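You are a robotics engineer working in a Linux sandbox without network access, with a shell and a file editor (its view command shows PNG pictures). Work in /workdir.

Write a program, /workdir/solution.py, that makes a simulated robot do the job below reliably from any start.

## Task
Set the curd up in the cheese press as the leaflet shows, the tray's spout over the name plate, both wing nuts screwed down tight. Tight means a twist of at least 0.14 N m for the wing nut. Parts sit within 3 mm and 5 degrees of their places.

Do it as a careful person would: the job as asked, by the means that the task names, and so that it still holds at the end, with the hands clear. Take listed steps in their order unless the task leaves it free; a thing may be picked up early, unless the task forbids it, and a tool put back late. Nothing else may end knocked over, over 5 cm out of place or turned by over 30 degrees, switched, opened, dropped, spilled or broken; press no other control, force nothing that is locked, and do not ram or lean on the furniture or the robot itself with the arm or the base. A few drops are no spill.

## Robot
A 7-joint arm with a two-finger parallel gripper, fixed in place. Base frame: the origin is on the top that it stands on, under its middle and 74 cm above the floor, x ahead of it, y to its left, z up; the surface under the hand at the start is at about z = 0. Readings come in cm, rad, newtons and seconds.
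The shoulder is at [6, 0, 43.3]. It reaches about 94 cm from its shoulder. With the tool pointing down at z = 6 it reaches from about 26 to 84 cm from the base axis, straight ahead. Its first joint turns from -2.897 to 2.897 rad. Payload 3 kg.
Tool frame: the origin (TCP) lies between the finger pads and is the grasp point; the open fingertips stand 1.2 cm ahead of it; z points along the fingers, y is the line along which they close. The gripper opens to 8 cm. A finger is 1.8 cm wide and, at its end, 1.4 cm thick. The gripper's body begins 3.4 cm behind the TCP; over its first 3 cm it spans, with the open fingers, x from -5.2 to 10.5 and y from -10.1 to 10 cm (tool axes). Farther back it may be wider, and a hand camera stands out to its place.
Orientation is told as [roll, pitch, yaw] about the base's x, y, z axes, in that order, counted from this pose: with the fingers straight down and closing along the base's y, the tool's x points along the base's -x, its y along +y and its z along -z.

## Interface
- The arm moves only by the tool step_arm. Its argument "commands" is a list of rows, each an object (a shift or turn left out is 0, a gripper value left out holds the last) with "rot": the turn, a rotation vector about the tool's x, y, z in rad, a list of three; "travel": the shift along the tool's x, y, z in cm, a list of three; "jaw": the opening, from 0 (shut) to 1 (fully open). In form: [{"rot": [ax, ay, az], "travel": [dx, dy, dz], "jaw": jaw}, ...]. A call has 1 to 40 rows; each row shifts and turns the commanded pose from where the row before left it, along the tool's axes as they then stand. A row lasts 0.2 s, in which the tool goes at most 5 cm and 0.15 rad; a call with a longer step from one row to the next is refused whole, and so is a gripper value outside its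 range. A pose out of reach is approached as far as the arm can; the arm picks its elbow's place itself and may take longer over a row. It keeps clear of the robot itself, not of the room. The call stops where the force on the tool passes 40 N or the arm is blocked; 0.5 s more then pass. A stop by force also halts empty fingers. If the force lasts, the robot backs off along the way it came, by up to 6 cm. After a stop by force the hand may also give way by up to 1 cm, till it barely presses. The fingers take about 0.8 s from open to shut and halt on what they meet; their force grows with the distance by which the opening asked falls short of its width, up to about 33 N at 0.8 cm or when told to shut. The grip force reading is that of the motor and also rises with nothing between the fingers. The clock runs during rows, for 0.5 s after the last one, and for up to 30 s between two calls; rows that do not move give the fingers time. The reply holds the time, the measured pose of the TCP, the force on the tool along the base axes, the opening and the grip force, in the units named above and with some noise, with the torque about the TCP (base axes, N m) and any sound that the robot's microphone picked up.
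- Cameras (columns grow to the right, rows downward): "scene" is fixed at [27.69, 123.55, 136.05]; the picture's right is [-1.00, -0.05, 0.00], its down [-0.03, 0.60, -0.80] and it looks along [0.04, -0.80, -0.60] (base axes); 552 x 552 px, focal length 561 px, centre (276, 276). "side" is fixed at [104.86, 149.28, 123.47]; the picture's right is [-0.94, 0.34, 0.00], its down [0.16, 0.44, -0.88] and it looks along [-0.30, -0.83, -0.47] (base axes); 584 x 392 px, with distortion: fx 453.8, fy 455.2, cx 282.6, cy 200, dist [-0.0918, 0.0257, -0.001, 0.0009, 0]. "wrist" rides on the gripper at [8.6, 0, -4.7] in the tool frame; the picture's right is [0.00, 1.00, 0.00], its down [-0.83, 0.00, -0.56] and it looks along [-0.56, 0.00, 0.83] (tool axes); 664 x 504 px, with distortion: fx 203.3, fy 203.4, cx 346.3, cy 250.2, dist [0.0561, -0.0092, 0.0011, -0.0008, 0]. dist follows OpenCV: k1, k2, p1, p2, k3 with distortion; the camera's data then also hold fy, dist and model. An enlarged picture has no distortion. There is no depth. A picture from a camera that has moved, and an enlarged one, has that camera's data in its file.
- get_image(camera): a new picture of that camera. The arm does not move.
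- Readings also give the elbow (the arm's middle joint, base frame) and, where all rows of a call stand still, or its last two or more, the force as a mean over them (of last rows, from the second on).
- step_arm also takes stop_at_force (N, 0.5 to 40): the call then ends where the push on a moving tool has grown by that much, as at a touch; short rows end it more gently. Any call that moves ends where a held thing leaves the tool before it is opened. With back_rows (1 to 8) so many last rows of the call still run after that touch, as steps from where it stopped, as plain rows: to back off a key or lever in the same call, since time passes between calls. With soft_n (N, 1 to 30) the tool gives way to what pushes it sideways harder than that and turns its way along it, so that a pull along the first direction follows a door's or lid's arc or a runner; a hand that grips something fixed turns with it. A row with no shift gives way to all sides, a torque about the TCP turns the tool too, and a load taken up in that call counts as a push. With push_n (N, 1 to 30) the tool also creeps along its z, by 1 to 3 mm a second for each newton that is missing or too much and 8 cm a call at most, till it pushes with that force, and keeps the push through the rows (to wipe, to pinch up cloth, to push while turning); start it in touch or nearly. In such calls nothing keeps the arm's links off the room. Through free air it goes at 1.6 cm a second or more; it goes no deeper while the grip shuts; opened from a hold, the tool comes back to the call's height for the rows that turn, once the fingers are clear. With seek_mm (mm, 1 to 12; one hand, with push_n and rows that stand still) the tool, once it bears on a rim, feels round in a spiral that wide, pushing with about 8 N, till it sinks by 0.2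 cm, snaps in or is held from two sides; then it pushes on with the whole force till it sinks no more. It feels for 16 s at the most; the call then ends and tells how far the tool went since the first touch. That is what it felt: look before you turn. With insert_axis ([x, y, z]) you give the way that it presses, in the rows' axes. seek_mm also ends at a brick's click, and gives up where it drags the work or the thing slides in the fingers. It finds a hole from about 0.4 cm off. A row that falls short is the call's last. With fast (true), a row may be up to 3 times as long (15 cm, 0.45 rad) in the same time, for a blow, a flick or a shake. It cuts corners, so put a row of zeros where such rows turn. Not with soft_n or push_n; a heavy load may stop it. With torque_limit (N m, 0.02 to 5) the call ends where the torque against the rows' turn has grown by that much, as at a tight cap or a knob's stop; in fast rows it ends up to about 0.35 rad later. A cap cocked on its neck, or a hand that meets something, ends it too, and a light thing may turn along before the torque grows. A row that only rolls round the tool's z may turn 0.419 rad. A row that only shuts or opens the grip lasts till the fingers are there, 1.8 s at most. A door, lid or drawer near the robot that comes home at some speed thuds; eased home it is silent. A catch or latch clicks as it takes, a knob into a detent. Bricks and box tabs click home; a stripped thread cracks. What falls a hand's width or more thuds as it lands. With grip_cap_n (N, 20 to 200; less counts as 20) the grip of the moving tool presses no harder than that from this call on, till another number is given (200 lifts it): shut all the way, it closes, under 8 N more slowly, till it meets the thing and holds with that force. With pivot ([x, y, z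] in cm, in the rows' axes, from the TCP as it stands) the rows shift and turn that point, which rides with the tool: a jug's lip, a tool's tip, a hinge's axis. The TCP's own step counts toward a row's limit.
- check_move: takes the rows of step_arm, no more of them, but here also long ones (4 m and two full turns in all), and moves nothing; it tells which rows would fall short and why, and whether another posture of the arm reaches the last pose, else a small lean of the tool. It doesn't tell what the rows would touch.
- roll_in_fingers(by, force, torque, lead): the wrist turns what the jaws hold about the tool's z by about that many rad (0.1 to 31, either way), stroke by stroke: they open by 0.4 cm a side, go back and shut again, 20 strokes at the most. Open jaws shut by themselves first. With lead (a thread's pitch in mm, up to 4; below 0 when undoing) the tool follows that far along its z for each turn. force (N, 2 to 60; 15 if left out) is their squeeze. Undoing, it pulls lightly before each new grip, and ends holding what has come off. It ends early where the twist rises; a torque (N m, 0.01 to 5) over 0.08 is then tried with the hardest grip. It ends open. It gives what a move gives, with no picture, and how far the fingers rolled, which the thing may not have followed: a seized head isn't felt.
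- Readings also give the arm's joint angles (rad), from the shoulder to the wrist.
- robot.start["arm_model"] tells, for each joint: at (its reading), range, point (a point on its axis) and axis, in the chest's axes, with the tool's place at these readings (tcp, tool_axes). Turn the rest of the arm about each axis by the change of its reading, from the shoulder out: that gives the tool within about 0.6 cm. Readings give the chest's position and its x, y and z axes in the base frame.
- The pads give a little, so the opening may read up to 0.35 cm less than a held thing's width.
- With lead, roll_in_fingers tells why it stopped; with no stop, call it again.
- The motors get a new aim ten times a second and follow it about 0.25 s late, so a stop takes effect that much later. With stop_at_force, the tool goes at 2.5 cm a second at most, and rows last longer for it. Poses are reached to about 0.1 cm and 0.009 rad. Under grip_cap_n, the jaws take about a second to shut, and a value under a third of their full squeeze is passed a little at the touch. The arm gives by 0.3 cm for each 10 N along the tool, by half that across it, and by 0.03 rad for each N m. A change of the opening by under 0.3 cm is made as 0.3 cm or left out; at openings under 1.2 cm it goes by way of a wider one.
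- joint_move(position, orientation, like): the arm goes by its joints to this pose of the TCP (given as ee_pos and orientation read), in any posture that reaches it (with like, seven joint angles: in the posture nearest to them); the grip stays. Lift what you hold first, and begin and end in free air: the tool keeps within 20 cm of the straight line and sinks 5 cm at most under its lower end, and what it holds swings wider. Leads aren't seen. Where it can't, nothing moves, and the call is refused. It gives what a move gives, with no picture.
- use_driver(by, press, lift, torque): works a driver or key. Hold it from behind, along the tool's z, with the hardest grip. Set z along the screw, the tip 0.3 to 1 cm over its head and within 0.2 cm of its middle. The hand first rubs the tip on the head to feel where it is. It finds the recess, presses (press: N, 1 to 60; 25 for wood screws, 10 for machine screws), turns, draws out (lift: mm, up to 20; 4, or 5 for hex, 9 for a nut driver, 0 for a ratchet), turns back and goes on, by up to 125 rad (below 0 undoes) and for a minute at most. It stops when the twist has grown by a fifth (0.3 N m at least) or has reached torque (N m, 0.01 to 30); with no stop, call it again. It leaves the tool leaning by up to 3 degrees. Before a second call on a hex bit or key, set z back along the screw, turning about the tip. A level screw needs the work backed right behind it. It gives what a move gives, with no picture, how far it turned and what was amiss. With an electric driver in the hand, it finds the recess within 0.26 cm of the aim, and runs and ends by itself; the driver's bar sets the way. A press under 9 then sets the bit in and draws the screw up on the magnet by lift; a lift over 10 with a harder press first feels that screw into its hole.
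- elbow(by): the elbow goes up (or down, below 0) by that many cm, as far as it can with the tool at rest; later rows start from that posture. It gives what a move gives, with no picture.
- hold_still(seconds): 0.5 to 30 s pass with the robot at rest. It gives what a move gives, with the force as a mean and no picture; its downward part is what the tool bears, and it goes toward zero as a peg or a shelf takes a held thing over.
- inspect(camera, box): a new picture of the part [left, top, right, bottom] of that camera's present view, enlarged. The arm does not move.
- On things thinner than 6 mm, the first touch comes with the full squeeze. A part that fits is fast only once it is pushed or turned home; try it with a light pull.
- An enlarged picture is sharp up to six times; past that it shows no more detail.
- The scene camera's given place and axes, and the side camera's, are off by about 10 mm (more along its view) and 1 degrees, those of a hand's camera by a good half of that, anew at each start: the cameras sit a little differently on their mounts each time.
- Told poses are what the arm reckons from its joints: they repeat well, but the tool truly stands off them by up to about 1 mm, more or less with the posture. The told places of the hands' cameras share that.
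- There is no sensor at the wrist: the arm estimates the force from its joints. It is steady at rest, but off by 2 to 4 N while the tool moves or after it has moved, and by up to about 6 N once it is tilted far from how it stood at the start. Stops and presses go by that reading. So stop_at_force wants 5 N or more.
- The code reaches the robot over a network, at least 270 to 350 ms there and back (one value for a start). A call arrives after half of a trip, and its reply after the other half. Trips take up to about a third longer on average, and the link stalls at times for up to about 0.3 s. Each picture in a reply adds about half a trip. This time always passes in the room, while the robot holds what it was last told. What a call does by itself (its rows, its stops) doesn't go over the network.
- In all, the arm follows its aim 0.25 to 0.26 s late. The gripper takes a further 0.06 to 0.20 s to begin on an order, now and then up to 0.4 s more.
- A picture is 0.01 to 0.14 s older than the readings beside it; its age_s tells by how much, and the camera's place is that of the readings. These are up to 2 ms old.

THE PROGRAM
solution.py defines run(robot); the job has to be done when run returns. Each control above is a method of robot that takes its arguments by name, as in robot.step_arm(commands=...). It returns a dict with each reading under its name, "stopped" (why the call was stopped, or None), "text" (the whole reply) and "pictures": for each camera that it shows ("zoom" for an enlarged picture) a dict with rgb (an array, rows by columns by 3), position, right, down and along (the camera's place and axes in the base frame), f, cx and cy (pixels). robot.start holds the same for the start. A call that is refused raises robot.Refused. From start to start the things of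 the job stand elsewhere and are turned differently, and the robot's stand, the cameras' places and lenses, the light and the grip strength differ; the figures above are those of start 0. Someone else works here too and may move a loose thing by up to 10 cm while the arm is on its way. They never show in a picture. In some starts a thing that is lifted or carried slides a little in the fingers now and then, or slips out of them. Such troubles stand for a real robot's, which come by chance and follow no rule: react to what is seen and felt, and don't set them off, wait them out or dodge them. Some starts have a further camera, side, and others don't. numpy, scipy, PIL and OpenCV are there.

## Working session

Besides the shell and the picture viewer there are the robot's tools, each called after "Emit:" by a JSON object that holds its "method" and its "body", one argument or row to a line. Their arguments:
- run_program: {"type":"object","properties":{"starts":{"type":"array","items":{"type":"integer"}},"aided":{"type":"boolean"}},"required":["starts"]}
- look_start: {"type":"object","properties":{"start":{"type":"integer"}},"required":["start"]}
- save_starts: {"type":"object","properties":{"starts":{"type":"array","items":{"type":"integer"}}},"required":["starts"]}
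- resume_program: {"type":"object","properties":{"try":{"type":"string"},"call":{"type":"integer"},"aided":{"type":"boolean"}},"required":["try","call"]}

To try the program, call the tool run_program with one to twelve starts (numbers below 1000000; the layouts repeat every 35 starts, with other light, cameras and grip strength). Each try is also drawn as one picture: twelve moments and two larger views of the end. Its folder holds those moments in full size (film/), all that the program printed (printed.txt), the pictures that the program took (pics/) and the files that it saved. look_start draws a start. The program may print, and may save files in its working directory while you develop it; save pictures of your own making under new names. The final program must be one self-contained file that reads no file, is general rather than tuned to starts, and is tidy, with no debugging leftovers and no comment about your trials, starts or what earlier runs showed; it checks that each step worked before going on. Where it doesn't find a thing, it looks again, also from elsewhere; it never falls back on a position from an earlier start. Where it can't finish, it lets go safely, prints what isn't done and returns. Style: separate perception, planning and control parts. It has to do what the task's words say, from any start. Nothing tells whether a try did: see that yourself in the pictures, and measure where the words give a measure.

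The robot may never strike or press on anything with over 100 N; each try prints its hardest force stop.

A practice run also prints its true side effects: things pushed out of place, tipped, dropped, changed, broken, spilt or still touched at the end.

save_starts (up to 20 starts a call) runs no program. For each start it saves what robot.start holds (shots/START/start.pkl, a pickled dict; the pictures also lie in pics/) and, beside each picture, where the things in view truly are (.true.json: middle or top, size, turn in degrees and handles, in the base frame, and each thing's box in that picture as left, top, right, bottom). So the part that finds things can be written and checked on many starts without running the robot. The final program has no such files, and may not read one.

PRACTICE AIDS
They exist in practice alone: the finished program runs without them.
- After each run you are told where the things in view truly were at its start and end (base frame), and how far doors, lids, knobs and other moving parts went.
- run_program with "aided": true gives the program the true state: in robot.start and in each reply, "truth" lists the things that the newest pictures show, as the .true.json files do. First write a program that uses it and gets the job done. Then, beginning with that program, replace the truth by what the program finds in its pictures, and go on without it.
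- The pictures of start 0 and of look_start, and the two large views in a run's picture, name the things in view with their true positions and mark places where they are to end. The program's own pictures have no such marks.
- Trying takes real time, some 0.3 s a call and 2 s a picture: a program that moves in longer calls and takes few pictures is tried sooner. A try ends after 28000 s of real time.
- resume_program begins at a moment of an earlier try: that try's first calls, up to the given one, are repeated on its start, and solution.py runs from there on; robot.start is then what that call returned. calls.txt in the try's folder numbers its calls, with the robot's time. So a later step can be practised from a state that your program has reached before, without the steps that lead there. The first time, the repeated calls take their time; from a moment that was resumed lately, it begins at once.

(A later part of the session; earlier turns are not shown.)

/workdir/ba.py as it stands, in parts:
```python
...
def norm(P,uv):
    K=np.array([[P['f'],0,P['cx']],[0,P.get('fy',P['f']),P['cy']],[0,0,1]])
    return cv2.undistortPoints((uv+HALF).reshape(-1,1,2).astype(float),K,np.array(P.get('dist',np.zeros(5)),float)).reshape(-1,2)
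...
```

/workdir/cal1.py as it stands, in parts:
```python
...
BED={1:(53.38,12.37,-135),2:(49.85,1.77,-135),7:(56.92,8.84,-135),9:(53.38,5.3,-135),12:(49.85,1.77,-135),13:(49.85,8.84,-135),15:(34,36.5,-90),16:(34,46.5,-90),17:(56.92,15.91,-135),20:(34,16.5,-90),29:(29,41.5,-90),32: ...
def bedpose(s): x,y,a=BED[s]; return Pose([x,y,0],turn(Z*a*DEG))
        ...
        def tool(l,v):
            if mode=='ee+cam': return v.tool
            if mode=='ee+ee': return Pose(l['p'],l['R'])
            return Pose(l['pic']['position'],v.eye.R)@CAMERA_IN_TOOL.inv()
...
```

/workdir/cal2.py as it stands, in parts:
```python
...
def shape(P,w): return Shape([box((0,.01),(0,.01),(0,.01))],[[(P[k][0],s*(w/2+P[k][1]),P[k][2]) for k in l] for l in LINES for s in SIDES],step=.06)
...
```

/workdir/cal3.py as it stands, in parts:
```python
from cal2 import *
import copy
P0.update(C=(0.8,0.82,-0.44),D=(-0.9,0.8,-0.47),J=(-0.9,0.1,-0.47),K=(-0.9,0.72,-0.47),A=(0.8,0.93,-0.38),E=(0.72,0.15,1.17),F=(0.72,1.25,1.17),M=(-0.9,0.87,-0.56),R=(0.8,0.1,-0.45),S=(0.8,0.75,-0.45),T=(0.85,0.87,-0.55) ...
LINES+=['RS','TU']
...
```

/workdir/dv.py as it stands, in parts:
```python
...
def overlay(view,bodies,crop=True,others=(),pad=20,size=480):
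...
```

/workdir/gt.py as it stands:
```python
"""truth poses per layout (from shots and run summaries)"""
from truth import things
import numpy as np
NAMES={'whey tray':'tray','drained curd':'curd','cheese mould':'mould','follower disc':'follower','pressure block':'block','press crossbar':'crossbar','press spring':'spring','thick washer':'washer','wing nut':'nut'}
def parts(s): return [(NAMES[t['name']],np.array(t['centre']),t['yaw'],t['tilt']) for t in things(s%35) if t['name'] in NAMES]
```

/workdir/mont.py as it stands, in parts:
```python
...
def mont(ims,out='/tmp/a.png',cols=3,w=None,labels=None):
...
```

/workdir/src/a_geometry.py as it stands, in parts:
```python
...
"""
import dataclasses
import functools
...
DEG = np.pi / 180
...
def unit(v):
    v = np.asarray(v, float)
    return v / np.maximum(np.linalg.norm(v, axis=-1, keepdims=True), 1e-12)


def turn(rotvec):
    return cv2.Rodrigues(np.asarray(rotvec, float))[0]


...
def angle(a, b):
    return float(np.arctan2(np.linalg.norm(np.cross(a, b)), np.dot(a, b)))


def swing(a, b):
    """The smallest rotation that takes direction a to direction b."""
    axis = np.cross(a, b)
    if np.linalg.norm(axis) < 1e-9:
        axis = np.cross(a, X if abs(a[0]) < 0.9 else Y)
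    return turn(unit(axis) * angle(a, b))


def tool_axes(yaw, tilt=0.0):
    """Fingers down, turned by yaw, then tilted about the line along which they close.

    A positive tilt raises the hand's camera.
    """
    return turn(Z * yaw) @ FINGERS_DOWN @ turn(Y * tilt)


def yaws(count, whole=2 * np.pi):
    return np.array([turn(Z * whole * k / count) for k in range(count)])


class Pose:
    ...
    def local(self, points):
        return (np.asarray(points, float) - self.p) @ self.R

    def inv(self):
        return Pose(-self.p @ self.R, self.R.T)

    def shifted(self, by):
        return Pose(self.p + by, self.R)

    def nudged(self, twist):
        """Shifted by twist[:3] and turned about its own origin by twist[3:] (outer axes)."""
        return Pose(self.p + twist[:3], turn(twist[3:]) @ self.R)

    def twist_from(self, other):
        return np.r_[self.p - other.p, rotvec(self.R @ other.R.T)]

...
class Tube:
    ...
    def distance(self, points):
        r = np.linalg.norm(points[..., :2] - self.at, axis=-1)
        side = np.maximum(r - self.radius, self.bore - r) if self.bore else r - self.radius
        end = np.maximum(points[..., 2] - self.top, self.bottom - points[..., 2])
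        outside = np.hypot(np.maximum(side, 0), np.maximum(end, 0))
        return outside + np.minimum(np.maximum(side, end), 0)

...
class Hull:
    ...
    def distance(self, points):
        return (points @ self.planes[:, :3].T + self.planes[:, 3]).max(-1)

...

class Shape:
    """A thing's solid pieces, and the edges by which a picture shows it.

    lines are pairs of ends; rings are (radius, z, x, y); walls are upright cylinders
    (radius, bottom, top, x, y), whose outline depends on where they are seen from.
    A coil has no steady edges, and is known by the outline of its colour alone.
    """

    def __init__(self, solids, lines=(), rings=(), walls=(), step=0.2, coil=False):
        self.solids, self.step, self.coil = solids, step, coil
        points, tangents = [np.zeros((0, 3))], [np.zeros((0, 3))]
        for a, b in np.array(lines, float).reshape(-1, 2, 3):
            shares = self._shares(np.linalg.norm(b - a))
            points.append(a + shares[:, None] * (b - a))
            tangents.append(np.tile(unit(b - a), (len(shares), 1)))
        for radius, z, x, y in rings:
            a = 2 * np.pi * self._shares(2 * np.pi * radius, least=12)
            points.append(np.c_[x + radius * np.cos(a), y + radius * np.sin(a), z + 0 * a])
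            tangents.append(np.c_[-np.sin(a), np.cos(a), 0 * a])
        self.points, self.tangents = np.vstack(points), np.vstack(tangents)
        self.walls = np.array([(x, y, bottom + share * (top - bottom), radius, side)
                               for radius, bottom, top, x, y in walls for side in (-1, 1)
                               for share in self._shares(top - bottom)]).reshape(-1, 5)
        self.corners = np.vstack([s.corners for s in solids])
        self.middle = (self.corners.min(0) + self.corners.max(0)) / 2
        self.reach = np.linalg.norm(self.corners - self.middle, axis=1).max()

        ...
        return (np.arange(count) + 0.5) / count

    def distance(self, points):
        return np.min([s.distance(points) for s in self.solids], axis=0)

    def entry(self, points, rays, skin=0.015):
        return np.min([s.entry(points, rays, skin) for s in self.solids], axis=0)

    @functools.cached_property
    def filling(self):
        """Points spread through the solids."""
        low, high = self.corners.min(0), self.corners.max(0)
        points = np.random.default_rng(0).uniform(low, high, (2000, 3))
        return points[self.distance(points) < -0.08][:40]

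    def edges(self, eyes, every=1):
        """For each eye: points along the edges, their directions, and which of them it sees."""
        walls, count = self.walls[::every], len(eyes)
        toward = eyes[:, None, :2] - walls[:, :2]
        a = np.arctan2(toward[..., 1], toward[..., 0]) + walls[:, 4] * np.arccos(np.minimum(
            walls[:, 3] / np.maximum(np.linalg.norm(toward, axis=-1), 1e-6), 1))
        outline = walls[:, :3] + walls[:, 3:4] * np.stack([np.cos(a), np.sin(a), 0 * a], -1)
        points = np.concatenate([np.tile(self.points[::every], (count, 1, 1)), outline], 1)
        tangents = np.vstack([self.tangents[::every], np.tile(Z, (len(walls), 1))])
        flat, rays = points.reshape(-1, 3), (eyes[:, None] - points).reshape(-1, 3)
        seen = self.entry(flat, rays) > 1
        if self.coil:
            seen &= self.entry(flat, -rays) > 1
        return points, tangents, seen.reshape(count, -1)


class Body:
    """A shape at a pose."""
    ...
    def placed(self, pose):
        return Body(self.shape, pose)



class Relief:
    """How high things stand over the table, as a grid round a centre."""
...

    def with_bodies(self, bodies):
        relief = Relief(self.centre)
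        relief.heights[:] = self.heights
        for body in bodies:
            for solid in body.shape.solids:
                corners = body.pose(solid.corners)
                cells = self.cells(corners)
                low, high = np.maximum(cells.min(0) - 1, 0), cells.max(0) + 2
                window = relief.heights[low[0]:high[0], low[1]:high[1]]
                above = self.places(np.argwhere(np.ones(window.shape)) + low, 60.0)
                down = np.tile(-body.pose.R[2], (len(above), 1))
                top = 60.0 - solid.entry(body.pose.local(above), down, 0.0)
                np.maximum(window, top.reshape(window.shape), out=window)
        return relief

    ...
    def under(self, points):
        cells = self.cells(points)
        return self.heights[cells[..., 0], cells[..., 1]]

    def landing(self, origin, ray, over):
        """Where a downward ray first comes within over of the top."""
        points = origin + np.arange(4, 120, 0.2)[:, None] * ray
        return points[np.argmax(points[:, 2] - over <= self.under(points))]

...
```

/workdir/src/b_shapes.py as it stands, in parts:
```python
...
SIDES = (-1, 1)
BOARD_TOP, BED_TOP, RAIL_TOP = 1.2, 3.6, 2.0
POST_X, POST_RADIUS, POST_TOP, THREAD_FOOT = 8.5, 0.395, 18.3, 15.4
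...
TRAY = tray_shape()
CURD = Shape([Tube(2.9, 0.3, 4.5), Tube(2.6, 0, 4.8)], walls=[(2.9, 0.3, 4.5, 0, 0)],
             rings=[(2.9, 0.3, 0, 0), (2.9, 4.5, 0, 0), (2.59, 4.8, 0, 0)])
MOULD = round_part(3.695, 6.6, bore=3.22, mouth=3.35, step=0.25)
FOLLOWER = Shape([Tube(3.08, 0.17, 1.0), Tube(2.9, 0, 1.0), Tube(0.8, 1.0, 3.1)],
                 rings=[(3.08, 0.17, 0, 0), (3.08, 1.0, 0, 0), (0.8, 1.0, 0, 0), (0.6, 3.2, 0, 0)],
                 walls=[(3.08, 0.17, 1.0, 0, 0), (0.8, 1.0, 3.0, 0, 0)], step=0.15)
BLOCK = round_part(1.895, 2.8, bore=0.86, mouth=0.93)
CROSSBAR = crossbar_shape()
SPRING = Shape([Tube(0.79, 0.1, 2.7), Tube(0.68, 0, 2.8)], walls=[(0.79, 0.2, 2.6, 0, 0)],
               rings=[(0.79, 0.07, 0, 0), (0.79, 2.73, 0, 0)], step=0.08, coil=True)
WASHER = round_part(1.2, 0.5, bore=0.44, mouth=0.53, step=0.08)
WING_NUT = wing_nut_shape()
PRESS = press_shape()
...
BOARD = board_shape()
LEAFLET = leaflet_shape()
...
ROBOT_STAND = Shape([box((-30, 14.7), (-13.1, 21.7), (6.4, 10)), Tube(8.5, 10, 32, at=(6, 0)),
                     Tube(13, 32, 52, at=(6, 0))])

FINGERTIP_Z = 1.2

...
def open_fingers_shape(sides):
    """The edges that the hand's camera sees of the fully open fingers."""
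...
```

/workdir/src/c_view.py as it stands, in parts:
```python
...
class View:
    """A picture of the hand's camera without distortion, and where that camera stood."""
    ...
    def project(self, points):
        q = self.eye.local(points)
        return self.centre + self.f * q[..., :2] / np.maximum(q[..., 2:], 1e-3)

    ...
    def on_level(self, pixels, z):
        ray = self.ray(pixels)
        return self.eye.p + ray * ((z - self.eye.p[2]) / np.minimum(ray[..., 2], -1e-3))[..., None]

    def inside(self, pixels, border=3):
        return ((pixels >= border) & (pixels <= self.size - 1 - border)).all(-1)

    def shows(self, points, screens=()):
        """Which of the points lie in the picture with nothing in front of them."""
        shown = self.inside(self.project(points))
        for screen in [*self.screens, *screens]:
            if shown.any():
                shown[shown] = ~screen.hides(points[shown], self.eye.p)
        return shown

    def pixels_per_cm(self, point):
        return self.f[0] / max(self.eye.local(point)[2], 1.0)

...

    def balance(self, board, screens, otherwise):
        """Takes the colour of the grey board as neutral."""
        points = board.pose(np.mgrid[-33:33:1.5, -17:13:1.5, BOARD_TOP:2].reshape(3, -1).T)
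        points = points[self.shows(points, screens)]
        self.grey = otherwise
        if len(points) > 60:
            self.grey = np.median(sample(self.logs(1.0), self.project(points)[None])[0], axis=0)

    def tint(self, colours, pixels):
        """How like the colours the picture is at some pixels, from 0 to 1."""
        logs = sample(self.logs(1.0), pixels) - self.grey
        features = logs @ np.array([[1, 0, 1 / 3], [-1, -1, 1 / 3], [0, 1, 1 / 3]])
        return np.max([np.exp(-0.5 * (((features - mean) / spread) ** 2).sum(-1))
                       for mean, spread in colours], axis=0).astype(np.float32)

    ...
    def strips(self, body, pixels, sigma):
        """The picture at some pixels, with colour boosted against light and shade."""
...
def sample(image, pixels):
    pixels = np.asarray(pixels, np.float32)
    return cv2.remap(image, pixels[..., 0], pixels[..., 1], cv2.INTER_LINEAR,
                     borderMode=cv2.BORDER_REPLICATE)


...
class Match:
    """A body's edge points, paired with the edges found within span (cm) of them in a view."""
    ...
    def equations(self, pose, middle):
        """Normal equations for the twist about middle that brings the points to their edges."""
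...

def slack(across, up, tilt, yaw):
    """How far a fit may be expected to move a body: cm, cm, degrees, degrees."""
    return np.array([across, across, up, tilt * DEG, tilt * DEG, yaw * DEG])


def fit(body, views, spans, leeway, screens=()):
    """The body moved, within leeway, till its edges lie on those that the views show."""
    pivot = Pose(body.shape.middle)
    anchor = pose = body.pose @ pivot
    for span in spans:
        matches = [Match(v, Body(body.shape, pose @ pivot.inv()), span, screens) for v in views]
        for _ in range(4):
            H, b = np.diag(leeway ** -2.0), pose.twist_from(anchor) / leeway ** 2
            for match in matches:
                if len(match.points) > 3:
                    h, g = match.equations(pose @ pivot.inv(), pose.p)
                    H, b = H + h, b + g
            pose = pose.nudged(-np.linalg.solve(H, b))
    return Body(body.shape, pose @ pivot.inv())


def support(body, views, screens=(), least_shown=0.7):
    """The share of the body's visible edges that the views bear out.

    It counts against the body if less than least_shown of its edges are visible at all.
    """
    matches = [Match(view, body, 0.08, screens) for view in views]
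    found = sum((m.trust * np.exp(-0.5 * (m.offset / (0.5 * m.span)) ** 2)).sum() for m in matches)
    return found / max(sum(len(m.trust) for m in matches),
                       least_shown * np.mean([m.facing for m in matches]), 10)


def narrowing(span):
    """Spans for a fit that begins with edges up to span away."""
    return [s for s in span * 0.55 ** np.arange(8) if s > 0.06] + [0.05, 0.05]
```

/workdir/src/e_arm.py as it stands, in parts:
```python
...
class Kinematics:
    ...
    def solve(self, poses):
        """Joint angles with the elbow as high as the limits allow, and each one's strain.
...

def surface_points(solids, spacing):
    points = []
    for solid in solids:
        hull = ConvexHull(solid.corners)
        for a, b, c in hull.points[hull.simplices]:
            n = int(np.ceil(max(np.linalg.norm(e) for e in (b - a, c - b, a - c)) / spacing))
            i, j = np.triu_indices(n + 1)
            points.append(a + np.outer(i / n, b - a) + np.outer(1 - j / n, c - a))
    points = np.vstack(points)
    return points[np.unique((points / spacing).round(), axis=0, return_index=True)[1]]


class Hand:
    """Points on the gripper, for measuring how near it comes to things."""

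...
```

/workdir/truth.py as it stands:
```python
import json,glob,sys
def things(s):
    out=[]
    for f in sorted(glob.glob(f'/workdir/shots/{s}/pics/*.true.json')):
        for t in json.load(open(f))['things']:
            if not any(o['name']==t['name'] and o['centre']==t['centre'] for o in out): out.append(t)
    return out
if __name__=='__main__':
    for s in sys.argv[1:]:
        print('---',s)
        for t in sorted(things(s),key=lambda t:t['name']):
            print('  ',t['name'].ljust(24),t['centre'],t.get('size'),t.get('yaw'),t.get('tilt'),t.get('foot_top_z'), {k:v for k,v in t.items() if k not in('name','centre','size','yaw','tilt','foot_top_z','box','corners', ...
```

View /tmp/a.png

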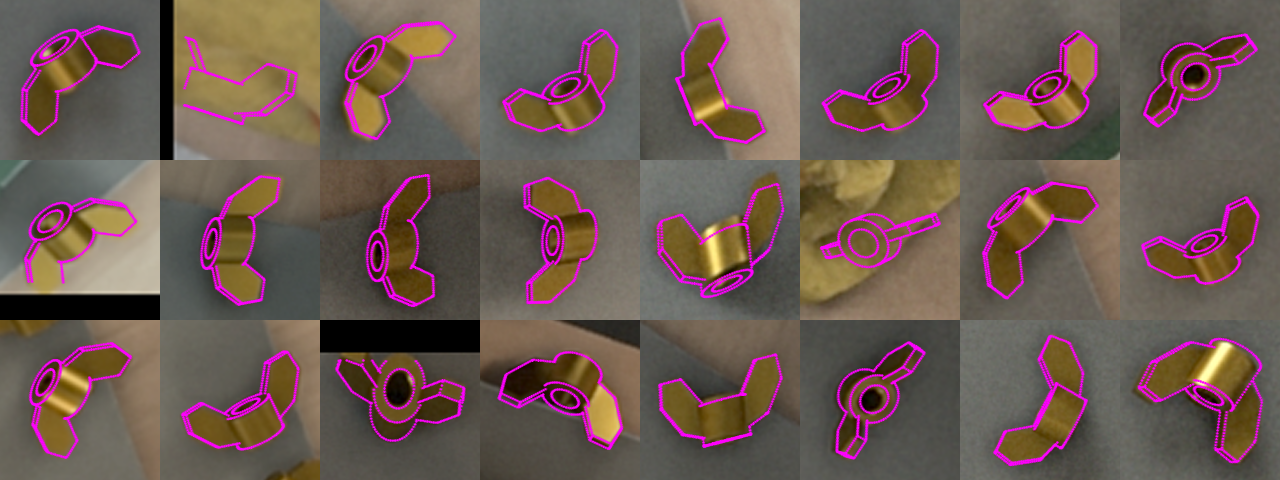

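```bash
cd /workdir; python3 - <<'E'
def sub(p,a,b,cnt=1):
    s=open(p).read(); assert a in s,(p,a); open(p,'w').write(s.replace(a,b) if cnt==0 else s.replace(a,b,cnt))
def cut(p,a,b,new):
    s=open(p).read(); i=s.index(a); j=s.index(b,i) if b else len(s); open(p,'w').write(s[:i]+new+s[j:])
p='src/c_view.py'
cut(p,'    def balance(','    def tint(','''    def grid(self, step):
        return np.dstack(np.meshgrid(*[np.arange(0.0, n, step) for n in self.size]))

    def balance(self, board, screens, otherwise):
        """Takes the colour of the grey board as neutral."""
        points = self.on_level(self.grid(14).reshape(-1, 2), BOARD_TOP)
        points = points[board.distance(points - 0.3 * Z) < -0.25]
        points = points[self.shows(points, screens)]
        self.grey = otherwise
        if len(points) > 80:
            self.grey = np.median(sample(self.logs(1.0), self.project(points)[None])[0], axis=0)

''')
cut(p,'def slack(','def support(','''def slack(across, up, tilt, yaw):
    """How far a fit may be expected to move a body: cm, cm, degrees, degrees."""
    return slack_along(np.eye(3), (across, across, up), (tilt, tilt, yaw))


def slack_along(axes, shifts, turns):
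    """The same along and about any three axes, as the stiffness that holds a fit back."""
    frame = np.kron(np.eye(2), axes)
    return frame @ np.diag(np.r_[shifts, np.multiply(turns, DEG)] ** -2.0) @ frame.T


def fit(body, views, spans, leeway, screens=()):
    """The body moved, within leeway, till its edges lie on those that the views show."""
    pivot = Pose(body.shape.middle)
    anchor = pose = body.pose @ pivot
    for span in spans:
        matches = [Match(view, body.placed(pose @ pivot.inv()), span, screens) for view in views]
        for _ in range(3):
            H, b = leeway, leeway @ pose.twist_from(anchor)
            for match in matches:
                if len(match.points) > 3:
                    h, g = match.equations(pose @ pivot.inv(), pose.p)
                    H, b = H + h, b + g
            pose = pose.nudged(-np.linalg.solve(H, b))
    return body.placed(pose @ pivot.inv())


''')
p='src/a_geometry.py'
sub(p,'''        return Body(self.shape, pose)


''','''        body = copy.copy(self)
        body.pose = pose
        return body

    def turned(self, rotation):
        """The body turned about its middle (outer axes)."""
        R = rotation @ self.pose.R
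        return self.placed(Pose(self.middle - R @ self.shape.middle, R))

''')
sub(p,'import dataclasses','import copy\nimport dataclasses')
sub(p,'''        self.corners = np.vstack([s.corners for s in solids])
''','''        self.corners = np.vstack([s.corners for s in solids])
''')
sub(p,'''    def edges(self, eyes, every=1):''','''    @functools.cached_property
    def skin(self):
        """Points spread over the solids."""
        return surface_points(self.solids, 0.8)

    def edges(self, eyes, every=1):''')
sub(p,'''class Shape:''','''def surface_points(solids, spacing):
    points = []
    for solid in solids:
        hull = ConvexHull(solid.corners)
        for a, b, c in hull.points[hull.simplices]:
            n = int(np.ceil(max(np.linalg.norm(e) for e in (b - a, c - b, a - c)) / spacing))
            i, j = np.triu_indices(n + 1)
            points.append(a + np.outer(i / n, b - a) + np.outer(1 - j / n, c - a))
    points = np.vstack(points)
    points = points[np.unique((points / spacing).round(), axis=0, return_index=True)[1]]
    return np.vstack([points] + [solid.corners for solid in solids])


class Shape:''')
sub(p,'''    def with_bodies(self, bodies):
        relief = Relief(self.centre)
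        relief.heights[:] = self.heights
''','''    def with_bodies(self, bodies, heights=0.0):
        relief = Relief(self.centre)
        np.maximum(self.heights, heights, out=relief.heights)
''')
sub(p,'''        points = origin + np.arange(4, 120, 0.2)[:, None] * ray
        return points[np.argmax(points[:, 2] - over <= self.under(points))]''','''        points = origin + np.arange(4, 150, 0.2)[:, None] * ray
        return points[np.argmax(points[:, 2] - over <= self.under(points))]''')
E
cat > src/b_z_kinds.py <<'E'


def attitudes(*sets):
    """Rotations from sets of (headings, over how many degrees, tilt about x)."""
    return np.vstack([yaws(count, whole * DEG) @ turn(X * tilt * DEG)
                      for count, whole, tilt in sets])


@dataclasses.dataclass(eq=False)
class Grip:
    """A way to hold a part: the tool's pose on it, the width held and a cost to rank it by.

    A final grip will do for setting the part into the press; others only for laying it anew.
    """
    tool: Pose
    width: float
    cost: float
    final: bool

    @property
    def opening(self):
        return min(self.width + 1.4, FULL_OPENING)


def grips(point, heading, width, tilts, depths, cost=0.0, final=True, roll=0):
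    """Grips that have a point of the part between the pads, depths ahead of the TCP."""
    return [Grip(Pose(np.array(point) - depth * R[:, 2], R), width,
                 cost + 0.5 * (tilt * DEG) ** 2 + 1.2 * (depth - 0.3) ** 2, final)
            for tilt in tilts for depth in depths
            for R in [tool_axes(heading * DEG, tilt * DEG) @ turn(X * roll * DEG)]]


@dataclasses.dataclass(eq=False)
class Kind:
    """What is known of a sort of part.

    colours: (mean, spread) of log red over green, log blue over green and log brightness,
        all against the grey board.
    attitudes: how it may lie.
    seat: the height of its underside in the finished press.
    entry: the height at which its guide begins.
    circles: radii by which it shows where its colour does not.
    turns: how many times a turn about its axis gives the same shape; 0 if it is round.
    reversible: its two ends are alike.
    settles: the lean (degrees) at which it may be let go on the board.
    drop: how far over its seat it may be let go.
    squeeze: how far under its width the jaws may be told to close.
    """
    name: str
    shape: Shape
    colours: list
    attitudes: np.ndarray
    grips: list
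    seat: float
    entry: float
    circles: tuple = ()
    turns: int = 0
    reversible: bool = True
    settles: float = 0.0
    drop: float = 0.0
    squeeze: float = FULL_OPENING


class Part(Body):
    def __init__(self, kind, pose):
        super().__init__(kind.shape, pose)
        self.kind = kind


UPRIGHT, LYING = (1, 360, 0), (16, 180, 90)
LEANING = (UPRIGHT, (8, 360, 11), (12, 360, 22))
ALL_TILTS = range(-90, 91, 15)
STEEL = ((0.03, 0.03, 0.1), (0.09, 0.09, 0.7))
YELLOW = [((0.2, -0.8, 0.1), (0.13, 0.3, 0.7))]
GREEN = [((-0.27, -0.14, 0.0), (0.11, 0.12, 0.6))]
PAPER = [((0.05, -0.03, 0.65), (0.06, 0.07, 0.35))]


def tray_grips():
    wall = 4.86
    places = [(x, wall, 0) for x in (0, -2.4, 2.4)] + [(x, -wall, 0) for x in (-2.6, 2.6)]
    places += [(s * wall, y, 90) for s in SIDES for y in (0, -3.2, 3.2)]
    return [grip for x, y, heading in places for flip in (0, 180)
            for grip in grips((x, y, 1.5), heading + flip, 0.27, (-20, -10, 0, 10, 20),
                              (0.55, 0.75), 0.1 * min(abs(x), abs(y)))]


def crossbar_grips():
    square = [grip for x in (0, 1.5, 3, -1.5, -3)
              for grip in grips((x, 0, 0.8), 0, 2.4, (-10, 0, 10, 20), (0.4, 0.6), 0.1 * x ** 2)]
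    askew = [grip for roll in (-24, -12, 12, 24) for x in (0, 2, -2)
             for grip in grips((x, 0, 0.7), 0, 2.65, (0,), (0.5, 0.7, 0.9), abs(roll) / 30,
                               final=False, roll=roll)]
    return square + askew


def wing_nut_grips():
    by_wings = [grip for skew in (0, -7, 7)
                for grip in grips((0, 0, 1.55), 90 + skew, 4.2, range(-165, 166, 5),
                                  (0.25, 0.45, 0.65), abs(skew) / 30, final=False)]
    return grips((0, 0, 0.7), 0, 1.65, (-10, 0, 10), (0.7, 0.85)) + by_wings


TRAY_KIND = Kind(
    "tray", TRAY, [STEEL], attitudes((72, 360, 0)), tray_grips(),
    seat=3.6, entry=4.11, circles=(3.8, 4.2), turns=1, reversible=False)
CURD_KIND = Kind(
    "curd", CURD, [((0.06, -0.12, 0.7), (0.05, 0.06, 0.3))], attitudes(*LEANING, LYING),
    grips((0, 0, 3.0), 0, 5.8, ALL_TILTS, (0.3,))
    + grips((0, 0, 3.6), 0, 5.8, ALL_TILTS, (0.3,), 0.2),
    seat=3.9, entry=4.2, settles=15, squeeze=0.25)
MOULD_KIND = Kind(
    "mould", MOULD, [((0.05, -0.01, 0.5), (0.07, 0.06, 0.35))], attitudes(*LEANING, LYING),
    grips((0, 0, 5.0), 0, 7.39, ALL_TILTS, (0.3,))
    + grips((0, 0, 5.7), 0, 7.39, ALL_TILTS, (0.3,), 0.2),
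    seat=3.9, entry=8.7, settles=15)
FOLLOWER_KIND = Kind(
    "follower", FOLLOWER, [((0.27, -0.31, 0.12), (0.07, 0.08, 0.3))],
    attitudes(*LEANING, (16, 360, 137)),
    grips((0, 0, 2.1), 0, 1.6, range(-30, 31, 10), (0.4, 0.6, 0.8))
    + grips((0, 0, 0.55), 0, 6.16, range(-180, 180, 15), (0.0, 0.6), 0.5, final=False),
    seat=8.7, entry=10.5, reversible=False, settles=60, drop=0.5)
BLOCK_KIND = Kind(
    "block", BLOCK, [((0.27, -0.14, -0.5), (0.07, 0.08, 0.3))], attitudes(*LEANING, LYING),
    grips((0, 0, 1.9), 0, 3.79, ALL_TILTS, (0.3, 0.6))
    + grips((0, 0, 1.4), 0, 3.79, ALL_TILTS, (0.3,), 0.1),
    seat=9.7, entry=11.9, settles=20, drop=1.0)
CROSSBAR_KIND = Kind(
    "crossbar", CROSSBAR,
    [((-0.27, -0.12, -0.1), (0.1, 0.08, 0.4)), ((-0.06, -0.02, 0.55), (0.05, 0.06, 0.25))],
    attitudes((60, 180, 0), (120, 360, 28)), crossbar_grips(),
    seat=12.5, entry=POST_TOP, turns=2, settles=20)
SPRING_KIND = Kind(
    "spring", SPRING, [((0.95, -0.17, -0.6), (0.3, 0.15, 0.6))], attitudes(UPRIGHT, LYING),
    grips((0, 0, 1.9), 0, 1.6, ALL_TILTS, (0.3, 0.55, 0.75))
    + grips((0, 0, 1.4), 0, 1.6, ALL_TILTS, (0.3, 0.55, 0.75), 0.1),
    seat=13.9, entry=POST_TOP, settles=12, drop=1.0)
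WASHER_KIND = Kind(
    "washer", WASHER, [STEEL], attitudes(UPRIGHT),
    grips((0, 0, 0.25), 0, 2.4, (-10, 0, 10), (0.45, 0.65, 0.85, 1.05)),
    seat=16.7, entry=POST_TOP, circles=(0.5, 1.2), drop=0.5)
NUT_KIND = Kind(
    "wing nut", WING_NUT, [((0.28, -0.85, -0.35), (0.1, 0.22, 0.6))],
    attitudes((12, 180, 0), (12, 180, 180), (24, 360, 90), (24, 360, 65), (24, 360, 115)),
    wing_nut_grips(),
    seat=POST_TOP - 0.2, entry=POST_TOP, turns=2, reversible=False, settles=24)

Step = collections.namedtuple("Step", "kind side")
LEAFLET_STEPS = (
    [Step(kind, 0) for kind in (TRAY_KIND, CURD_KIND, MOULD_KIND, FOLLOWER_KIND, BLOCK_KIND,
                                CROSSBAR_KIND)]
    + [Step(kind, side) for kind in (SPRING_KIND, WASHER_KIND, NUT_KIND) for side in SIDES])
E
sed -i 's/^import copy$/import collections\nimport copy/' src/a_geometry.py
sed -i 's/^FINGERTIP_Z = 1.2$/FINGERTIP_Z, FULL_OPENING = 1.2, 8.0/' src/b_shapes.py
cat > src/d_search.py <<'E'


# ======================================================================================
# Perception: finding things
# ======================================================================================

SLIDE, DIRECTIONS = 12, 8
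SURE = 0.4


def grain(shape):
    """The step, in cm, by which a shape's outline is slid over a picture."""
    return float(np.clip(0.07 * shape.reach, 0.12, 0.5))


def edge_maps(patch):
    """How clearly each cell of a patch shows an edge across each of several directions."""
    gx, gy = (cv2.Sobel(patch, -1, 1 - k, k) / 4 for k in (0, 1))
    xx, xy, yy = ((a * b).sum(-1) for a, b in ((gx, gx), (gx, gy), (gy, gy)))
    a = (np.arange(DIRECTIONS, dtype=np.float32) * np.pi / DIRECTIONS)[:, None, None]
    across = np.sqrt(np.abs(xx * np.cos(a) ** 2 + xy * np.sin(2 * a) + yy * np.sin(a) ** 2))
    pure = np.maximum(across - 1.3 * np.roll(across, DIRECTIONS // 2, axis=0), 0)
    return np.array([cv2.GaussianBlur(p / (p + 0.08), (0, 0), 0.6) for p in pure])


def slide_outline(view, shape, rotations, middle, colours=None):
    """Slides a shape in each rotation over the picture round middle.

    Gives each rotation's best score, and the pixel at which the shape's middle then lies.
    """
    step = grain(shape) * view.pixels_per_cm(middle)
    half = int(2 * shape.reach / grain(shape)) + SLIDE
    size, centre = 2 * half + 1, view.project(middle)
    grid = centre + step * (np.dstack(np.meshgrid(np.arange(size), np.arange(size))) - half)
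    body = Body(shape, Pose(middle - shape.middle))
    maps = edge_maps(view.strips(body, grid, 0.55 * step)) * view.inside(grid)
    slides = np.array(list(itertools.product(range(-SLIDE, SLIDE + 1), repeat=2)))

    def cells(points):
        pixels = view.project((points - shape.middle) @ rotations.transpose(0, 2, 1) + middle)
        index = np.clip(np.round((pixels - centre) / step), SLIDE - half, half - SLIDE) + half
        return pixels, (index @ (1, size)).astype(np.int32)

    every = max(1, (len(shape.points) + len(shape.walls)) // 130)
    points, tangents, seen = shape.edges((view.eye.p - middle) @ rotations + shape.middle, every)
    pixels, index = cells(points)
    ahead = cells(points + 0.01 * tangents)[0] - pixels
    direction = np.round(np.arctan2(ahead[..., 0], -ahead[..., 1]) / np.pi * DIRECTIONS)
    index += (direction % DIRECTIONS).astype(np.int32) * size ** 2
    shifts = (slides @ (1, size)).astype(np.int32)
    scores = np.array([maps.take(i[s, None] + shifts).mean(0) for i, s in zip(index, seen)])
    if colours:
        patch = view.tint(colours, grid)
        scores *= [0.3 + patch.take(i[:, None] + shifts).mean(0) for i in cells(shape.filling)[1]]
    return scores.max(1), centre + step * slides[scores.argmax(1)]


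def peaks(image, radius, least):
    """The pixels (column, row) that top an image within radius, highest first."""
    size = 2 * int(radius) + 1
    tops = (image > least) & (image >= cv2.dilate(image, np.ones((size, size))))
    rows, columns = np.nonzero(tops)
    return np.c_[columns, rows][np.argsort(-image[rows, columns])]


def best(finds):
    """The first in rank of some (score, body) pairs."""
    return max(finds, key=lambda find: find[0], default=(0.0, None))


def refit(body, views, spans, leeway, screens=(), least_shown=0.7):
    """The best of several fits, one from each span, as (support, body)."""
    bodies = [fit(body, views, narrowing(span), leeway, screens) for span in spans]
    return best((support(b, views, screens, least_shown), b) for b in bodies)


def camera_mount(views):
    """(support, pose): where the camera truly sits on the hand, from each open finger."""
    H, b = np.eye(3) * 1e-3, np.zeros(3)
    for side, view in zip(SIDES, views):
        view.screens = []
        finger = open_fingers_shape([side])
        middle = view.tool(finger.middle)
        ray = view.ray(slide_outline(view, finger, view.tool.R[None], middle)[1][0])
        across = np.eye(3) - np.outer(ray, ray)
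        H, b = H + across, b + across @ (view.eye.p - middle)
    fingers = Body(open_fingers_shape(SIDES), views[0].tool.shifted(np.linalg.solve(H, b)))
    fingers = fit(fingers, views, [0.2, 0.12, 0.07, 0.04, 0.025, 0.02], slack(1, 1, 1, 1))
    return support(fingers, views), fingers.pose.inv() @ views[0].eye


def press_candidates(view):
    """Places where something green and large enough for the bed may lie on the table."""
    logs = view.logs(1.5)
    green = np.minimum(logs[..., 1] - logs[..., 0], logs[..., 1] - logs[..., 2] + 0.05) > 0.1
    grid = np.dstack(np.meshgrid(*[np.arange(-110.0, 111)] * 2, [BED_TOP]))
    top = sample(green.astype(np.float32), view.project(grid))
    top *= view.shows(grid.reshape(-1, 3)).reshape(top.shape)
    score = cv2.GaussianBlur(top, (0, 0), 4.5) - cv2.GaussianBlur(top, (0, 0), 13)
    places = [grid[row, column] for column, row in peaks(score, 8, 0.2)]
    return [p for p in places if np.linalg.norm(p[:2]) < 90]


def press_near(view, place, screens=()):
    """(support, body) for the press near a place, whichever way round it stands."""
    middle, rotations = np.r_[place[:2], PRESS.middle[2]], yaws(45, np.pi)
    scores, pixels = slide_outline(view, PRESS, rotations, middle)
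    starts = [Pose(view.on_level(pixels[k], middle[2]) - PRESS.middle, rotations[k])
              for k in np.argsort(-scores)[:2]]
    return best(refit(Body(PRESS, pose), [view], (1.2, 0.7), slack(2, 0.05, 0.1, 5), screens)
                for pose in starts)


def name_plate_sides(press, view):
    """How yellow the strip is along each long side of the bed, the -y side first."""
    strip = np.mgrid[-2.5:2.6:0.25, 6.4:7.0:0.05, 1.8:3.4:0.2].reshape(3, -1).T
    shares = []
    for side in SIDES:
        points = press.pose(strip * (1, side, 1))
        shares.append(view.tint(YELLOW, view.project(points)[None]).mean()
                      * view.shows(points, [press]).mean())
    return np.array(shares)


def find_leaflet(board, overview, views):
    """The leaflet that stands by the board, or None."""
    u, v = np.mgrid[-19:20:5.4, 0.06:1:0.17].reshape(2, -1)
    face = np.c_[u, 9.6 * v, 26.5 * v]
    beside = np.vstack([face[:6] - 4 * X, face[-6:] + 4 * X, face[::6] * X - 2 * Y])
    feet = board.pose(np.mgrid[-50:51:2.0, -40:41:2.0, 0:1].reshape(3, -1).T)
    feet = feet[board.distance(feet + 0.5 * Z) > 0]
    paper = cv2.GaussianBlur(overview.tint(PAPER, overview.grid(1)), (0, 0), 2)
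    guesses = []
    for R in yaws(48):
        inner, outer = (sample(paper, overview.project(feet[:, None] + p @ R.T)).mean(1)
                        for p in (face, beside))
        k = np.argmax(inner - outer)
        guesses.append((inner[k] - outer[k], Pose(feet[k], R)))
    guesses.sort(key=lambda guess: -guess[0])
    score, leaflet = best(refit(Body(LEAFLET, pose), [overview, *views], (3.0,),
                                slack(3, 0.1, 0.3, 8)) for _, pose in guesses[:4])
    return leaflet if score > 0.3 else None


def cloth_heights(relief, views, screens):
    """A generous mound wherever the views agree on a broad patch of yellow or green."""
    every = 4
    cells = np.moveaxis(np.indices(np.array(relief.heights.shape) // every), 0, -1) * every
    places = relief.places(cells + every / 2, 1.5)
    seen, coloured = np.zeros((2, *places.shape[:2]))
    for view in views:
        shown = view.shows(places.reshape(-1, 3), screens).reshape(seen.shape)
        seen += shown
        coloured += shown * (view.tint(YELLOW + GREEN, view.project(places)) > 0.15)
    patch = (coloured > 0.7 * seen).astype(np.uint8)
    for operation, size in ((cv2.MORPH_CLOSE, 3), (cv2.MORPH_OPEN, 11), (cv2.MORPH_CLOSE, 9)):
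        disc = cv2.getStructuringElement(cv2.MORPH_ELLIPSE, (size, size))
        patch = cv2.morphologyEx(patch, operation, disc)
    inward = cv2.distanceTransform(patch, cv2.DIST_L2, 3) * every * relief.CELL
    return cv2.resize(np.minimum(2.5 * inward, 11), relief.heights.shape[::-1])


def circle_votes(view, kind, pixels, cell):
    """How clearly the circles of a kind show round each of a grid of pixels."""
    step = np.linalg.norm(np.median(np.diff(pixels, axis=0), axis=(0, 1)))
    maps = edge_maps(view.strips(Part(kind, Pose()), pixels, 0.5 * step))
    votes = 1.0
    for radius in kind.circles:
        ring = 0.0
        for k in range(2 * DIRECTIONS):
            a = k * np.pi / DIRECTIONS
            shift = np.round(radius / cell * np.array([np.sin(a), np.cos(a)])).astype(int)
            ring += np.roll(maps[k % DIRECTIONS], -shift, (0, 1)) / (2 * DIRECTIONS)
        votes = votes * ring
    return votes ** (1 / len(kind.circles))


def sightings(kind, view, scene):
    """(strength, place) for the spots in a view that look most like a part of this kind."""
    size = min(kind.shape.reach, 1.5 if kind is CROSSBAR_KIND else 3.0)
    cell = max(0.13, max(kind.circles) / 16 if kind.circles else size / 7)
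    rim = view.on_level(np.array([(0, 0), (0, 1), (1, 0), (1, 1)]) * view.size, 2.0)[:, :2]
    low, high = view.eye.p[:2] + np.clip([rim.min(0), rim.max(0)] - view.eye.p[:2], -50, 50)
    pixels = view.project(np.dstack(np.meshgrid(np.arange(low[0], high[0], cell),
                                                np.arange(low[1], high[1], cell), [2.0])))
    tint = view.tint(kind.colours, pixels) * view.inside(pixels)
    inner, outer = (cv2.GaussianBlur(tint, (0, 0), share * size / cell) for share in (0.5, 1.3))
    strength = inner - outer
    if kind.circles:
        strength = circle_votes(view, kind, pixels, cell) * np.minimum(3 * inner, 1)
    found = []
    for column, row in peaks(strength.astype(np.float32), size / cell, 0.04)[:25]:
        pixel = pixels[row, column]
        place = scene.ground.landing(view.eye.p, view.ray(pixel), min(kind.shape.middle[2], 1.0))
        if scene.may_hold_part(place) and view.shows(place[None], scene.fixtures)[0]:
            level = scene.ground.under(place) + kind.shape.middle[2]
            found.append((strength[row, column], view.on_level(pixel, level)))
    return found[:4]


def likeness(part, views, screens):
    """How well the views bear out both the edges and the colour of a part."""
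    tints = [0.0]
    for view in views:
        points = part.pose(part.shape.filling)
        points = points[view.shows(points, screens)]
        if len(points) > 5:
            tints.append(view.tint(part.kind.colours, view.project(points)[None]).mean())
    unusual = not part.kind.reversible and part.pose.axis[2] < -0.6
    return (support(part, views, screens) * min(1.0, 0.2 + 2.5 * max(tints))
            * (0.8 if unusual else 1.0))


def resting(kind, rotation, view, pixel, middle, ground):
    """The part, turned so, that lies on the ground near middle and shows at a pixel."""
    corners = (kind.shape.corners - kind.shape.middle) @ rotation.T
    for _ in range(2):
        level = (ground.under(middle + 0.85 * corners) - corners[:, 2]).max()
        middle = view.on_level(pixel, np.clip(level, middle[2] - 1.5, middle[2] + 1.5))
    return Part(kind, Pose(middle - rotation @ kind.shape.middle, rotation))


def laid_flat(part, ground):
    """The part set exactly upright or on its side on level ground, if it nearly lies so."""
    axis = part.pose.axis
    flat = unit(axis * (1, 1, 0)) if abs(axis[2]) < 0.5 else np.sign(axis[2]) * Z
    if angle(axis, flat) > 16 * DEG:
        return None
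    part = part.turned(swing(axis, flat))
    low = part.corners[part.corners[:, 2] < part.corners[:, 2].min() + 0.3]
    levels = ground.under(low.mean(0) + 0.5 * (low - low.mean(0)))
    sink = part.corners[:, 2].min() - levels.max()
    if abs(sink) > 0.7 or np.mean(levels > levels.max() - 0.2) < 0.45:
        return None
    return part.placed(part.pose.shifted(-sink * Z))


def sharpened(part, views, ground, screens, span):
    """(likeness, part) after a fit; lying flat is taken where it fits about as well."""
    part = fit(part, views, narrowing(span), slack(1, 0.3, 10, 10), screens)
    score, flat = likeness(part, views, screens), laid_flat(part, ground)
    if flat:
        tilt = 0.1 if abs(flat.pose.axis[2]) > 0.5 else 1.0
        flat = fit(flat, views, narrowing(0.6 * span), slack(1, 0.02, tilt, 10), screens)
        flat_score = likeness(flat, views, screens)
        if flat_score > 0.9 * score:
            return max(score, flat_score), flat
    return score, part


def locate(kind, place, views, ground, screens, thorough=False):
    """(likeness, part) for the part of this kind that fits best near a place."""
    def margin(view):
        return min(*view.project(place), *view.size - view.project(place))

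    views = sorted((v for v in views if v.shows(place[None], screens)[0]), key=margin)[:-3:-1]
    span, level, found = 2 * grain(kind.shape), kind.attitudes[:, 2, 2] > 0.999, []
    for view in views[:2 if thorough else 1]:
        scores, pixels = slide_outline(view, kind.shape, kind.attitudes, place, kind.colours)
        starts = [resting(kind, kind.attitudes[k], view, pixels[k], place, ground)
                  for k in {*np.argsort(-scores)[:3], np.argmax(scores * level)}]
        found += [sharpened(part, views, ground, screens, span) for part in starts]
    score, part = best(found)
    if score < 0.5 * SURE:
        return score, part
    if kind.turns == 1:
        others = [part.placed(part.pose @ Pose(R=R)) for R in yaws(4)[1:]]
    else:
        others = [part.turned(turn(R[0] * 9 * DEG)) for R in yaws(4 if thorough else 2)]
    return best(found + [sharpened(other, views, ground, screens, span) for other in others])


def find_parts(kind, count, views, scene, taken):
    """Up to count parts of a kind, the likeliest first, away from the bodies taken."""
    def apart(place, bodies):
        return all(body.distance(place) > 0.3 and np.linalg.norm(body.middle - place) > 1.5
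                   for body in bodies)

    spots = sorted((spot for view in views for spot in sightings(kind, view, scene)),
                   key=lambda spot: -spot[0])
    found, tried = [], []
    for _, place in spots:
        sure = [part for score, part in found if score > 1.3 * SURE]
        if len(sure) >= count or len(tried) > count + 7:
            break
        if apart(place, taken + sure) and all(np.linalg.norm((place - p)[:2]) > 5 * grain(kind.shape)
                                              for p in tried):
            tried.append(place)
            score, part = locate(kind, place, views, scene.ground, scene.screens)
            if score > 0.6 * SURE and scene.may_hold_part(part.middle):
                found.append((score * scene.trust_in(part), part))
    parts = []
    for _, part in sorted(found, key=lambda find: -find[0]):
        if apart(part.middle, taken + parts):
            parts.append(part)
    return parts[:count]


def in_hand(expected, view):
    """(support, part) for a held part, which may have slid or swung between the pads."""
    axes = view.tool.R
    leeway = slack_along(axes, (0.15, 0.04, 0.1), (1.5, 4, 1.5))
    if expected.kind.turns != 1:
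        leeway += slack_along(expected.pose.R, (9, 9, 9), (90, 90, 90))
    score, part = refit(expected, [view], (0.35, 0.15), leeway, least_shown=0.3)
    if score > 0.6:
        return score, part
    slid = [expected.placed(expected.pose.shifted(-drop * Z)).turned(turn(axes[:, 1] * a * DEG))
            for drop in (0, 0.4, 0.8, 1.3) for a in (0, -12, 12, -28, 28)]
    other_score, other = best(refit(start, [view], (0.4,), leeway, least_shown=0.3)
                              for start in slid)
    return (other_score, other) if other_score > 1.15 * score else (score, part)


class Scene:
    """What is known to stand where. Seated parts are kept in the press's axes."""

    def __init__(self, press):
        self.press, self.board = press, Body(BOARD, press.pose)
        self.fixtures = [Body(ROBOT_STAND, Pose())]
        self.cloth = Relief(press.pose)
        self.loose, self.seated, self.false_leads = [], {}, []
        self.update()

    def update(self):
        """Builds the reliefs anew: of what parts lie on, and of all that stays put."""
        self.ground = Relief(self.board.pose).with_bodies([self.board, self.press, *self.stack])
        self.standing = self.ground.with_bodies(self.fixtures, self.cloth.heights)

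    @property
    def stack(self):
        return [Part(step.kind, self.press.pose @ pose) for step, pose in self.seated.items()]

    @property
    def screens(self):
        return [self.press, *self.fixtures, *self.stack]

    def others(self, part):
        """The loose parts but for the one that lies where this part does."""
        return [p for p in self.loose
                if p.kind is not part.kind or np.linalg.norm(p.middle - part.middle) > 1.5]

    def relief(self, parts=None):
        return self.standing.with_bodies(self.loose if parts is None else parts)

    def may_hold_part(self, place):
        near = (np.abs(self.board.pose.local(place)[:2]) < (56, 42)).all()
        return near and place[2] < 20 and self.standing.under(place) < self.ground.under(place) + 2

    def trust_in(self, part):
        """Halved for each time that a closer look found no such part there."""
        return 0.5 ** sum(lead.kind is part.kind and np.linalg.norm(lead.middle - part.middle) < 2
                          for lead in self.false_leads)

    def note_surroundings(self, overview, views):
        self.board = refit(self.board, views, (1.0, 0.3), slack(0.5, 0.02, 0.05, 1))[1]
        leaflet = find_leaflet(self.board, overview, views)
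        self.fixtures = self.fixtures[:1] + [leaflet] * (leaflet is not None)
        self.cloth = Relief(self.board.pose)
        self.cloth.heights[:] = cloth_heights(self.cloth, [overview, *views], self.screens)
        self.update()

    def note_loose_parts(self, views):
        wanted = collections.Counter(s.kind for s in LEAFLET_STEPS if s not in self.seated)
        self.loose = []
        for kind, count in wanted.items():
            self.loose += find_parts(kind, count, views, self, self.loose + self.stack)
E
cat > t6.py <<'E'
from cal1 import *
from gt import parts
M=pickle.load(open('mounts.pkl','rb')); ims=[]; W={}
for s in (list(map(int,sys.argv[1:])) or BED):
    L=pickle.load(open(f'runs/009_start{s}/log.pkl','rb')); t0=time.time()
    mk=lambda tag:[View(l['pic'],l['p'],8,Pose(*M[s])) for l in L if l['tag']==tag]
    over,=mk('over'); V=mk('tile'); b0,=mk('bed0')
    sc,press=best(press_near(over,p) for p in press_candidates(over))
    sc,press=press_near(b0,press.pose.p)
    if press.pose.R[:,0]@bedpose(s).R[:,0]<0: press=press.turned(turn(Z*np.pi))
    sc,press=refit(press,[b0]+mk('bed'),(.4,.15),slack(1,.05,.1,3)); S=Scene(press)
    g=np.zeros(3)
    for v in [over,b0]+V+mk('bed'): v.balance(S.board,S.screens,g); g=v.grey
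    S.note_surroundings(over,V); t1=time.time(); S.note_loose_parts(V)
    o=f'== {s} {sc:.2f} {press.pose.twist_from(bedpose(s))[:3]} board {S.board.pose.twist_from(bedpose(s))[:2]} plate {np.max([name_plate_sides(press,v) for v in mk("bed")],0)} {t1-t0:.1f} {time.time()-t1:.1f} n={len(S.loose)}'
    for b in S.loose:
        d,tl=min([(np.linalg.norm(b.middle-c),tl) for nm,c,y,tl in parts(s) if nm in b.kind.name]); t=angle(b.pose.axis,Z)/DEG
        e=('' if d<.35 else f'(d{d:.1f})' if d<2 else f'X{press.pose.local(b.middle).round()}')+(f'(t{t:.0f}/{tl})' if d<2 and min(abs(t-tl),abs(180-t-tl))>6 else '')
        if e: o+=' '+b.kind.name+e
    print(o,flush=True)
    W[s]=dict(press=(press.pose.p,press.pose.R),leaf=(S.fixtures[1].pose.p,S.fixtures[1].pose.R),cloth=S.cloth.heights.astype(np.float16),parts=[(b.kind.name,b.pose.p,b.pose.R) for b in S.loose])
if len(W)==12: pickle.dump(W,open('worlds.pkl','wb'))
E
OMP_NUM_THREADS=1 python3 t6.py
```

```text
== 1 0.51 [-0.1  -0.15  0.03] board [0.06 0.02] plate [0. 0.] 2.1 9.1 n=11 spring(t8/0) wing nutX[ 8. 33.  1.]
== 2 0.54 [-0.1  -0.15  0.04] board [ 0.14 -0.09] plate [0. 0.] 2.3 8.4 n=12 spring(d0.4) wing nut(t77/90)
== 7 0.67 [ 0.07 -0.02  0.03] board [0.09 0.04] plate [0. 0.] 2.5 6.5 n=12 mouldX[-29. -15.   5.] crossbar(d0.7)
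== 9 0.66 [-0.01 -0.08  0.01] board [ 0.05 -0.07] plate [0. 0.] 2.1 7.5 n=12 follower(d0.6)
== 12 0.63 [ 0.01  0.11 -0.03] board [-0.02  0.12] plate [0. 0.] 2.2 10.5 n=12 mouldX[  8. -14.   5.] follower(d0.6)(t9/18) spring(d0.4) washerX[24.  1.  2.]
== 13 0.60 [0.01 0.01 0.04] board [ 0.07 -0.  ] plate [0. 0.] 2.0 5.9 n=12 washerX[24.  1.  2.]
== 15 0.46 [-0.04  0.25 -0.01] board [-0.04  0.09] plate [0. 0.] 1.8 7.3 n=12 spring(t7/0)
== 16 0.68 [0.02 0.13 0.02] board [0.03 0.12] plate [0. 0.] 2.3 8.1 n=11 crossbar(d0.6)(t14/34)
== 17 0.69 [-0.04 -0.04  0.  ] board [-0.04 -0.11] plate [0. 0.] 2.3 8.6 n=11
== 20 0.74 [-0.01 -0.02  0.01] board [-0.03 -0.02] plate [0. 0.] 2.0 7.6 n=11 mouldX[-30. -11.   5.]
== 29 0.63 [ 0.02 -0.12 -0.02] board [ 0.01 -0.12] plate [0. 0.] 2.0 8.8 n=11 crossbar(d0.4)
== 32 0.61 [ 0.06 -0.1  -0.04] board [ 0.07 -0.16] plate [0. 0.] 2.0 6.7 n=12
```

```bash
cd /workdir; cat > t7.py <<'E'
from cal1 import *
from gt import parts
import collections
M=pickle.load(open('mounts.pkl','rb')); W=pickle.load(open('worlds.pkl','rb')); ims=[]
K={s.kind.name:s.kind for s in LEAFLET_STEPS}
def load(s):
    L=pickle.load(open(f'runs/009_start{s}/log.pkl','rb'))
    mk=lambda tag:[View(l['pic'],l['p'],8,Pose(*M[s])) for l in L if l['tag']==tag]
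    S=Scene(Body(PRESS,Pose(*W[s]['press']))); S.fixtures.append(Body(LEAFLET,Pose(*W[s]['leaf']))); S.cloth.heights[:]=W[s]['cloth']; S.update()
    V=mk('tile'); B=mk('bed'); g=np.zeros(3)
    for v in V+B: v.balance(S.board,S.screens,g); g=v.grey
    return S,V,B
if __name__=='__main__':
  for s in W:
    S,V,B=load(s); P=[Part(K[n],Pose(p,R)) for n,p,R in W[s]['parts']]
    miss=collections.Counter(x.kind.name for x in LEAFLET_STEPS)-collections.Counter(p.kind.name for p in P)
    if s==1: print([(S.press.pose.local(v.eye.p),name_plate_sides(S.press,v)) for v in B])
    for p in P:
        if p.kind is MOULD_KIND and s in(7,12,20): ims+=[overlay(v,[p],size=260) for v in V if v.shows(p.middle[None],S.screens)[0]][:1]; print(s,'false',likeness(p,V,S.screens))
    for n in list(miss)+['mould']*(s in(7,12,20)):
        for nm,c,y,tl in parts(s):
            if nm in n and all(np.linalg.norm(p.middle-c)>2 for p in P if p.kind.name==n):
                kind=K[n]; sp=sorted((x for v in V for x in sightings(kind,v,S)),key=lambda x:-x[0])
                k=np.argmin([np.linalg.norm(p-c) for a,p in sp]); sc,b=locate(kind,sp[k][1],V,S.ground,S.screens)
                print(s,n,'tilt',tl,'rank',k,'off',sp[k][1]-c,round(sc,2),b and b.middle-c,S.may_hold_part(c))
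                ims+=[overlay(v,[b],size=260) for v in V if v.shows(c[None],S.screens)[0]][:1]
  mont(ims,cols=6)
E
OMP_NUM_THREADS=1 python3 t7.py
```

```text
[(array([-0.21, -0.32, 31.93]), array([0., 0.])), (array([ 0.64,  0.02, 31.94]), array([0., 0.])), (array([ 0.26,  0.86, 32.02]), array([0., 0.]))]
1 follower tilt 12 rank 21 off [ 12.72 -13.77  -0.65] 0.08 [ 12.25 -12.28  -0.54] False
7 false 0.6891159502216386
7 mould tilt 0 rank 2 off [-2.74 -1.52 -0.  ] 0.63 [ 0.05 -0.01 -0.01] True
12 false 0.2917906584736534
12 mould tilt 14 rank 8 off [ 1.21 -1.58 -0.8 ] 0.32 [-0.86  0.58  0.16] True
16 follower tilt 0 rank 0 off [ 1.09 -2.06 -0.05] 0.76 [-0.03  0.07 -0.05] False
17 follower tilt 14 rank 6 off [ 4.79 -6.09 -0.65] 0.08 [ 5.11 -6.67 -0.36] False
20 false 0.44367813897646113
20 follower tilt 14 rank 1 off [ 5.81 -0.53 -0.65] 0.14 [3.14 0.15 0.26] False
20 mould tilt 18 rank 7 off [2.95 0.03 0.2 ] 0.76 [ 0.01  0.05 -0.04] True
29 follower tilt 0 rank 12 off [12.73  7.02 -1.25] 0.09 [12.22  7.08 -1.18] False
```

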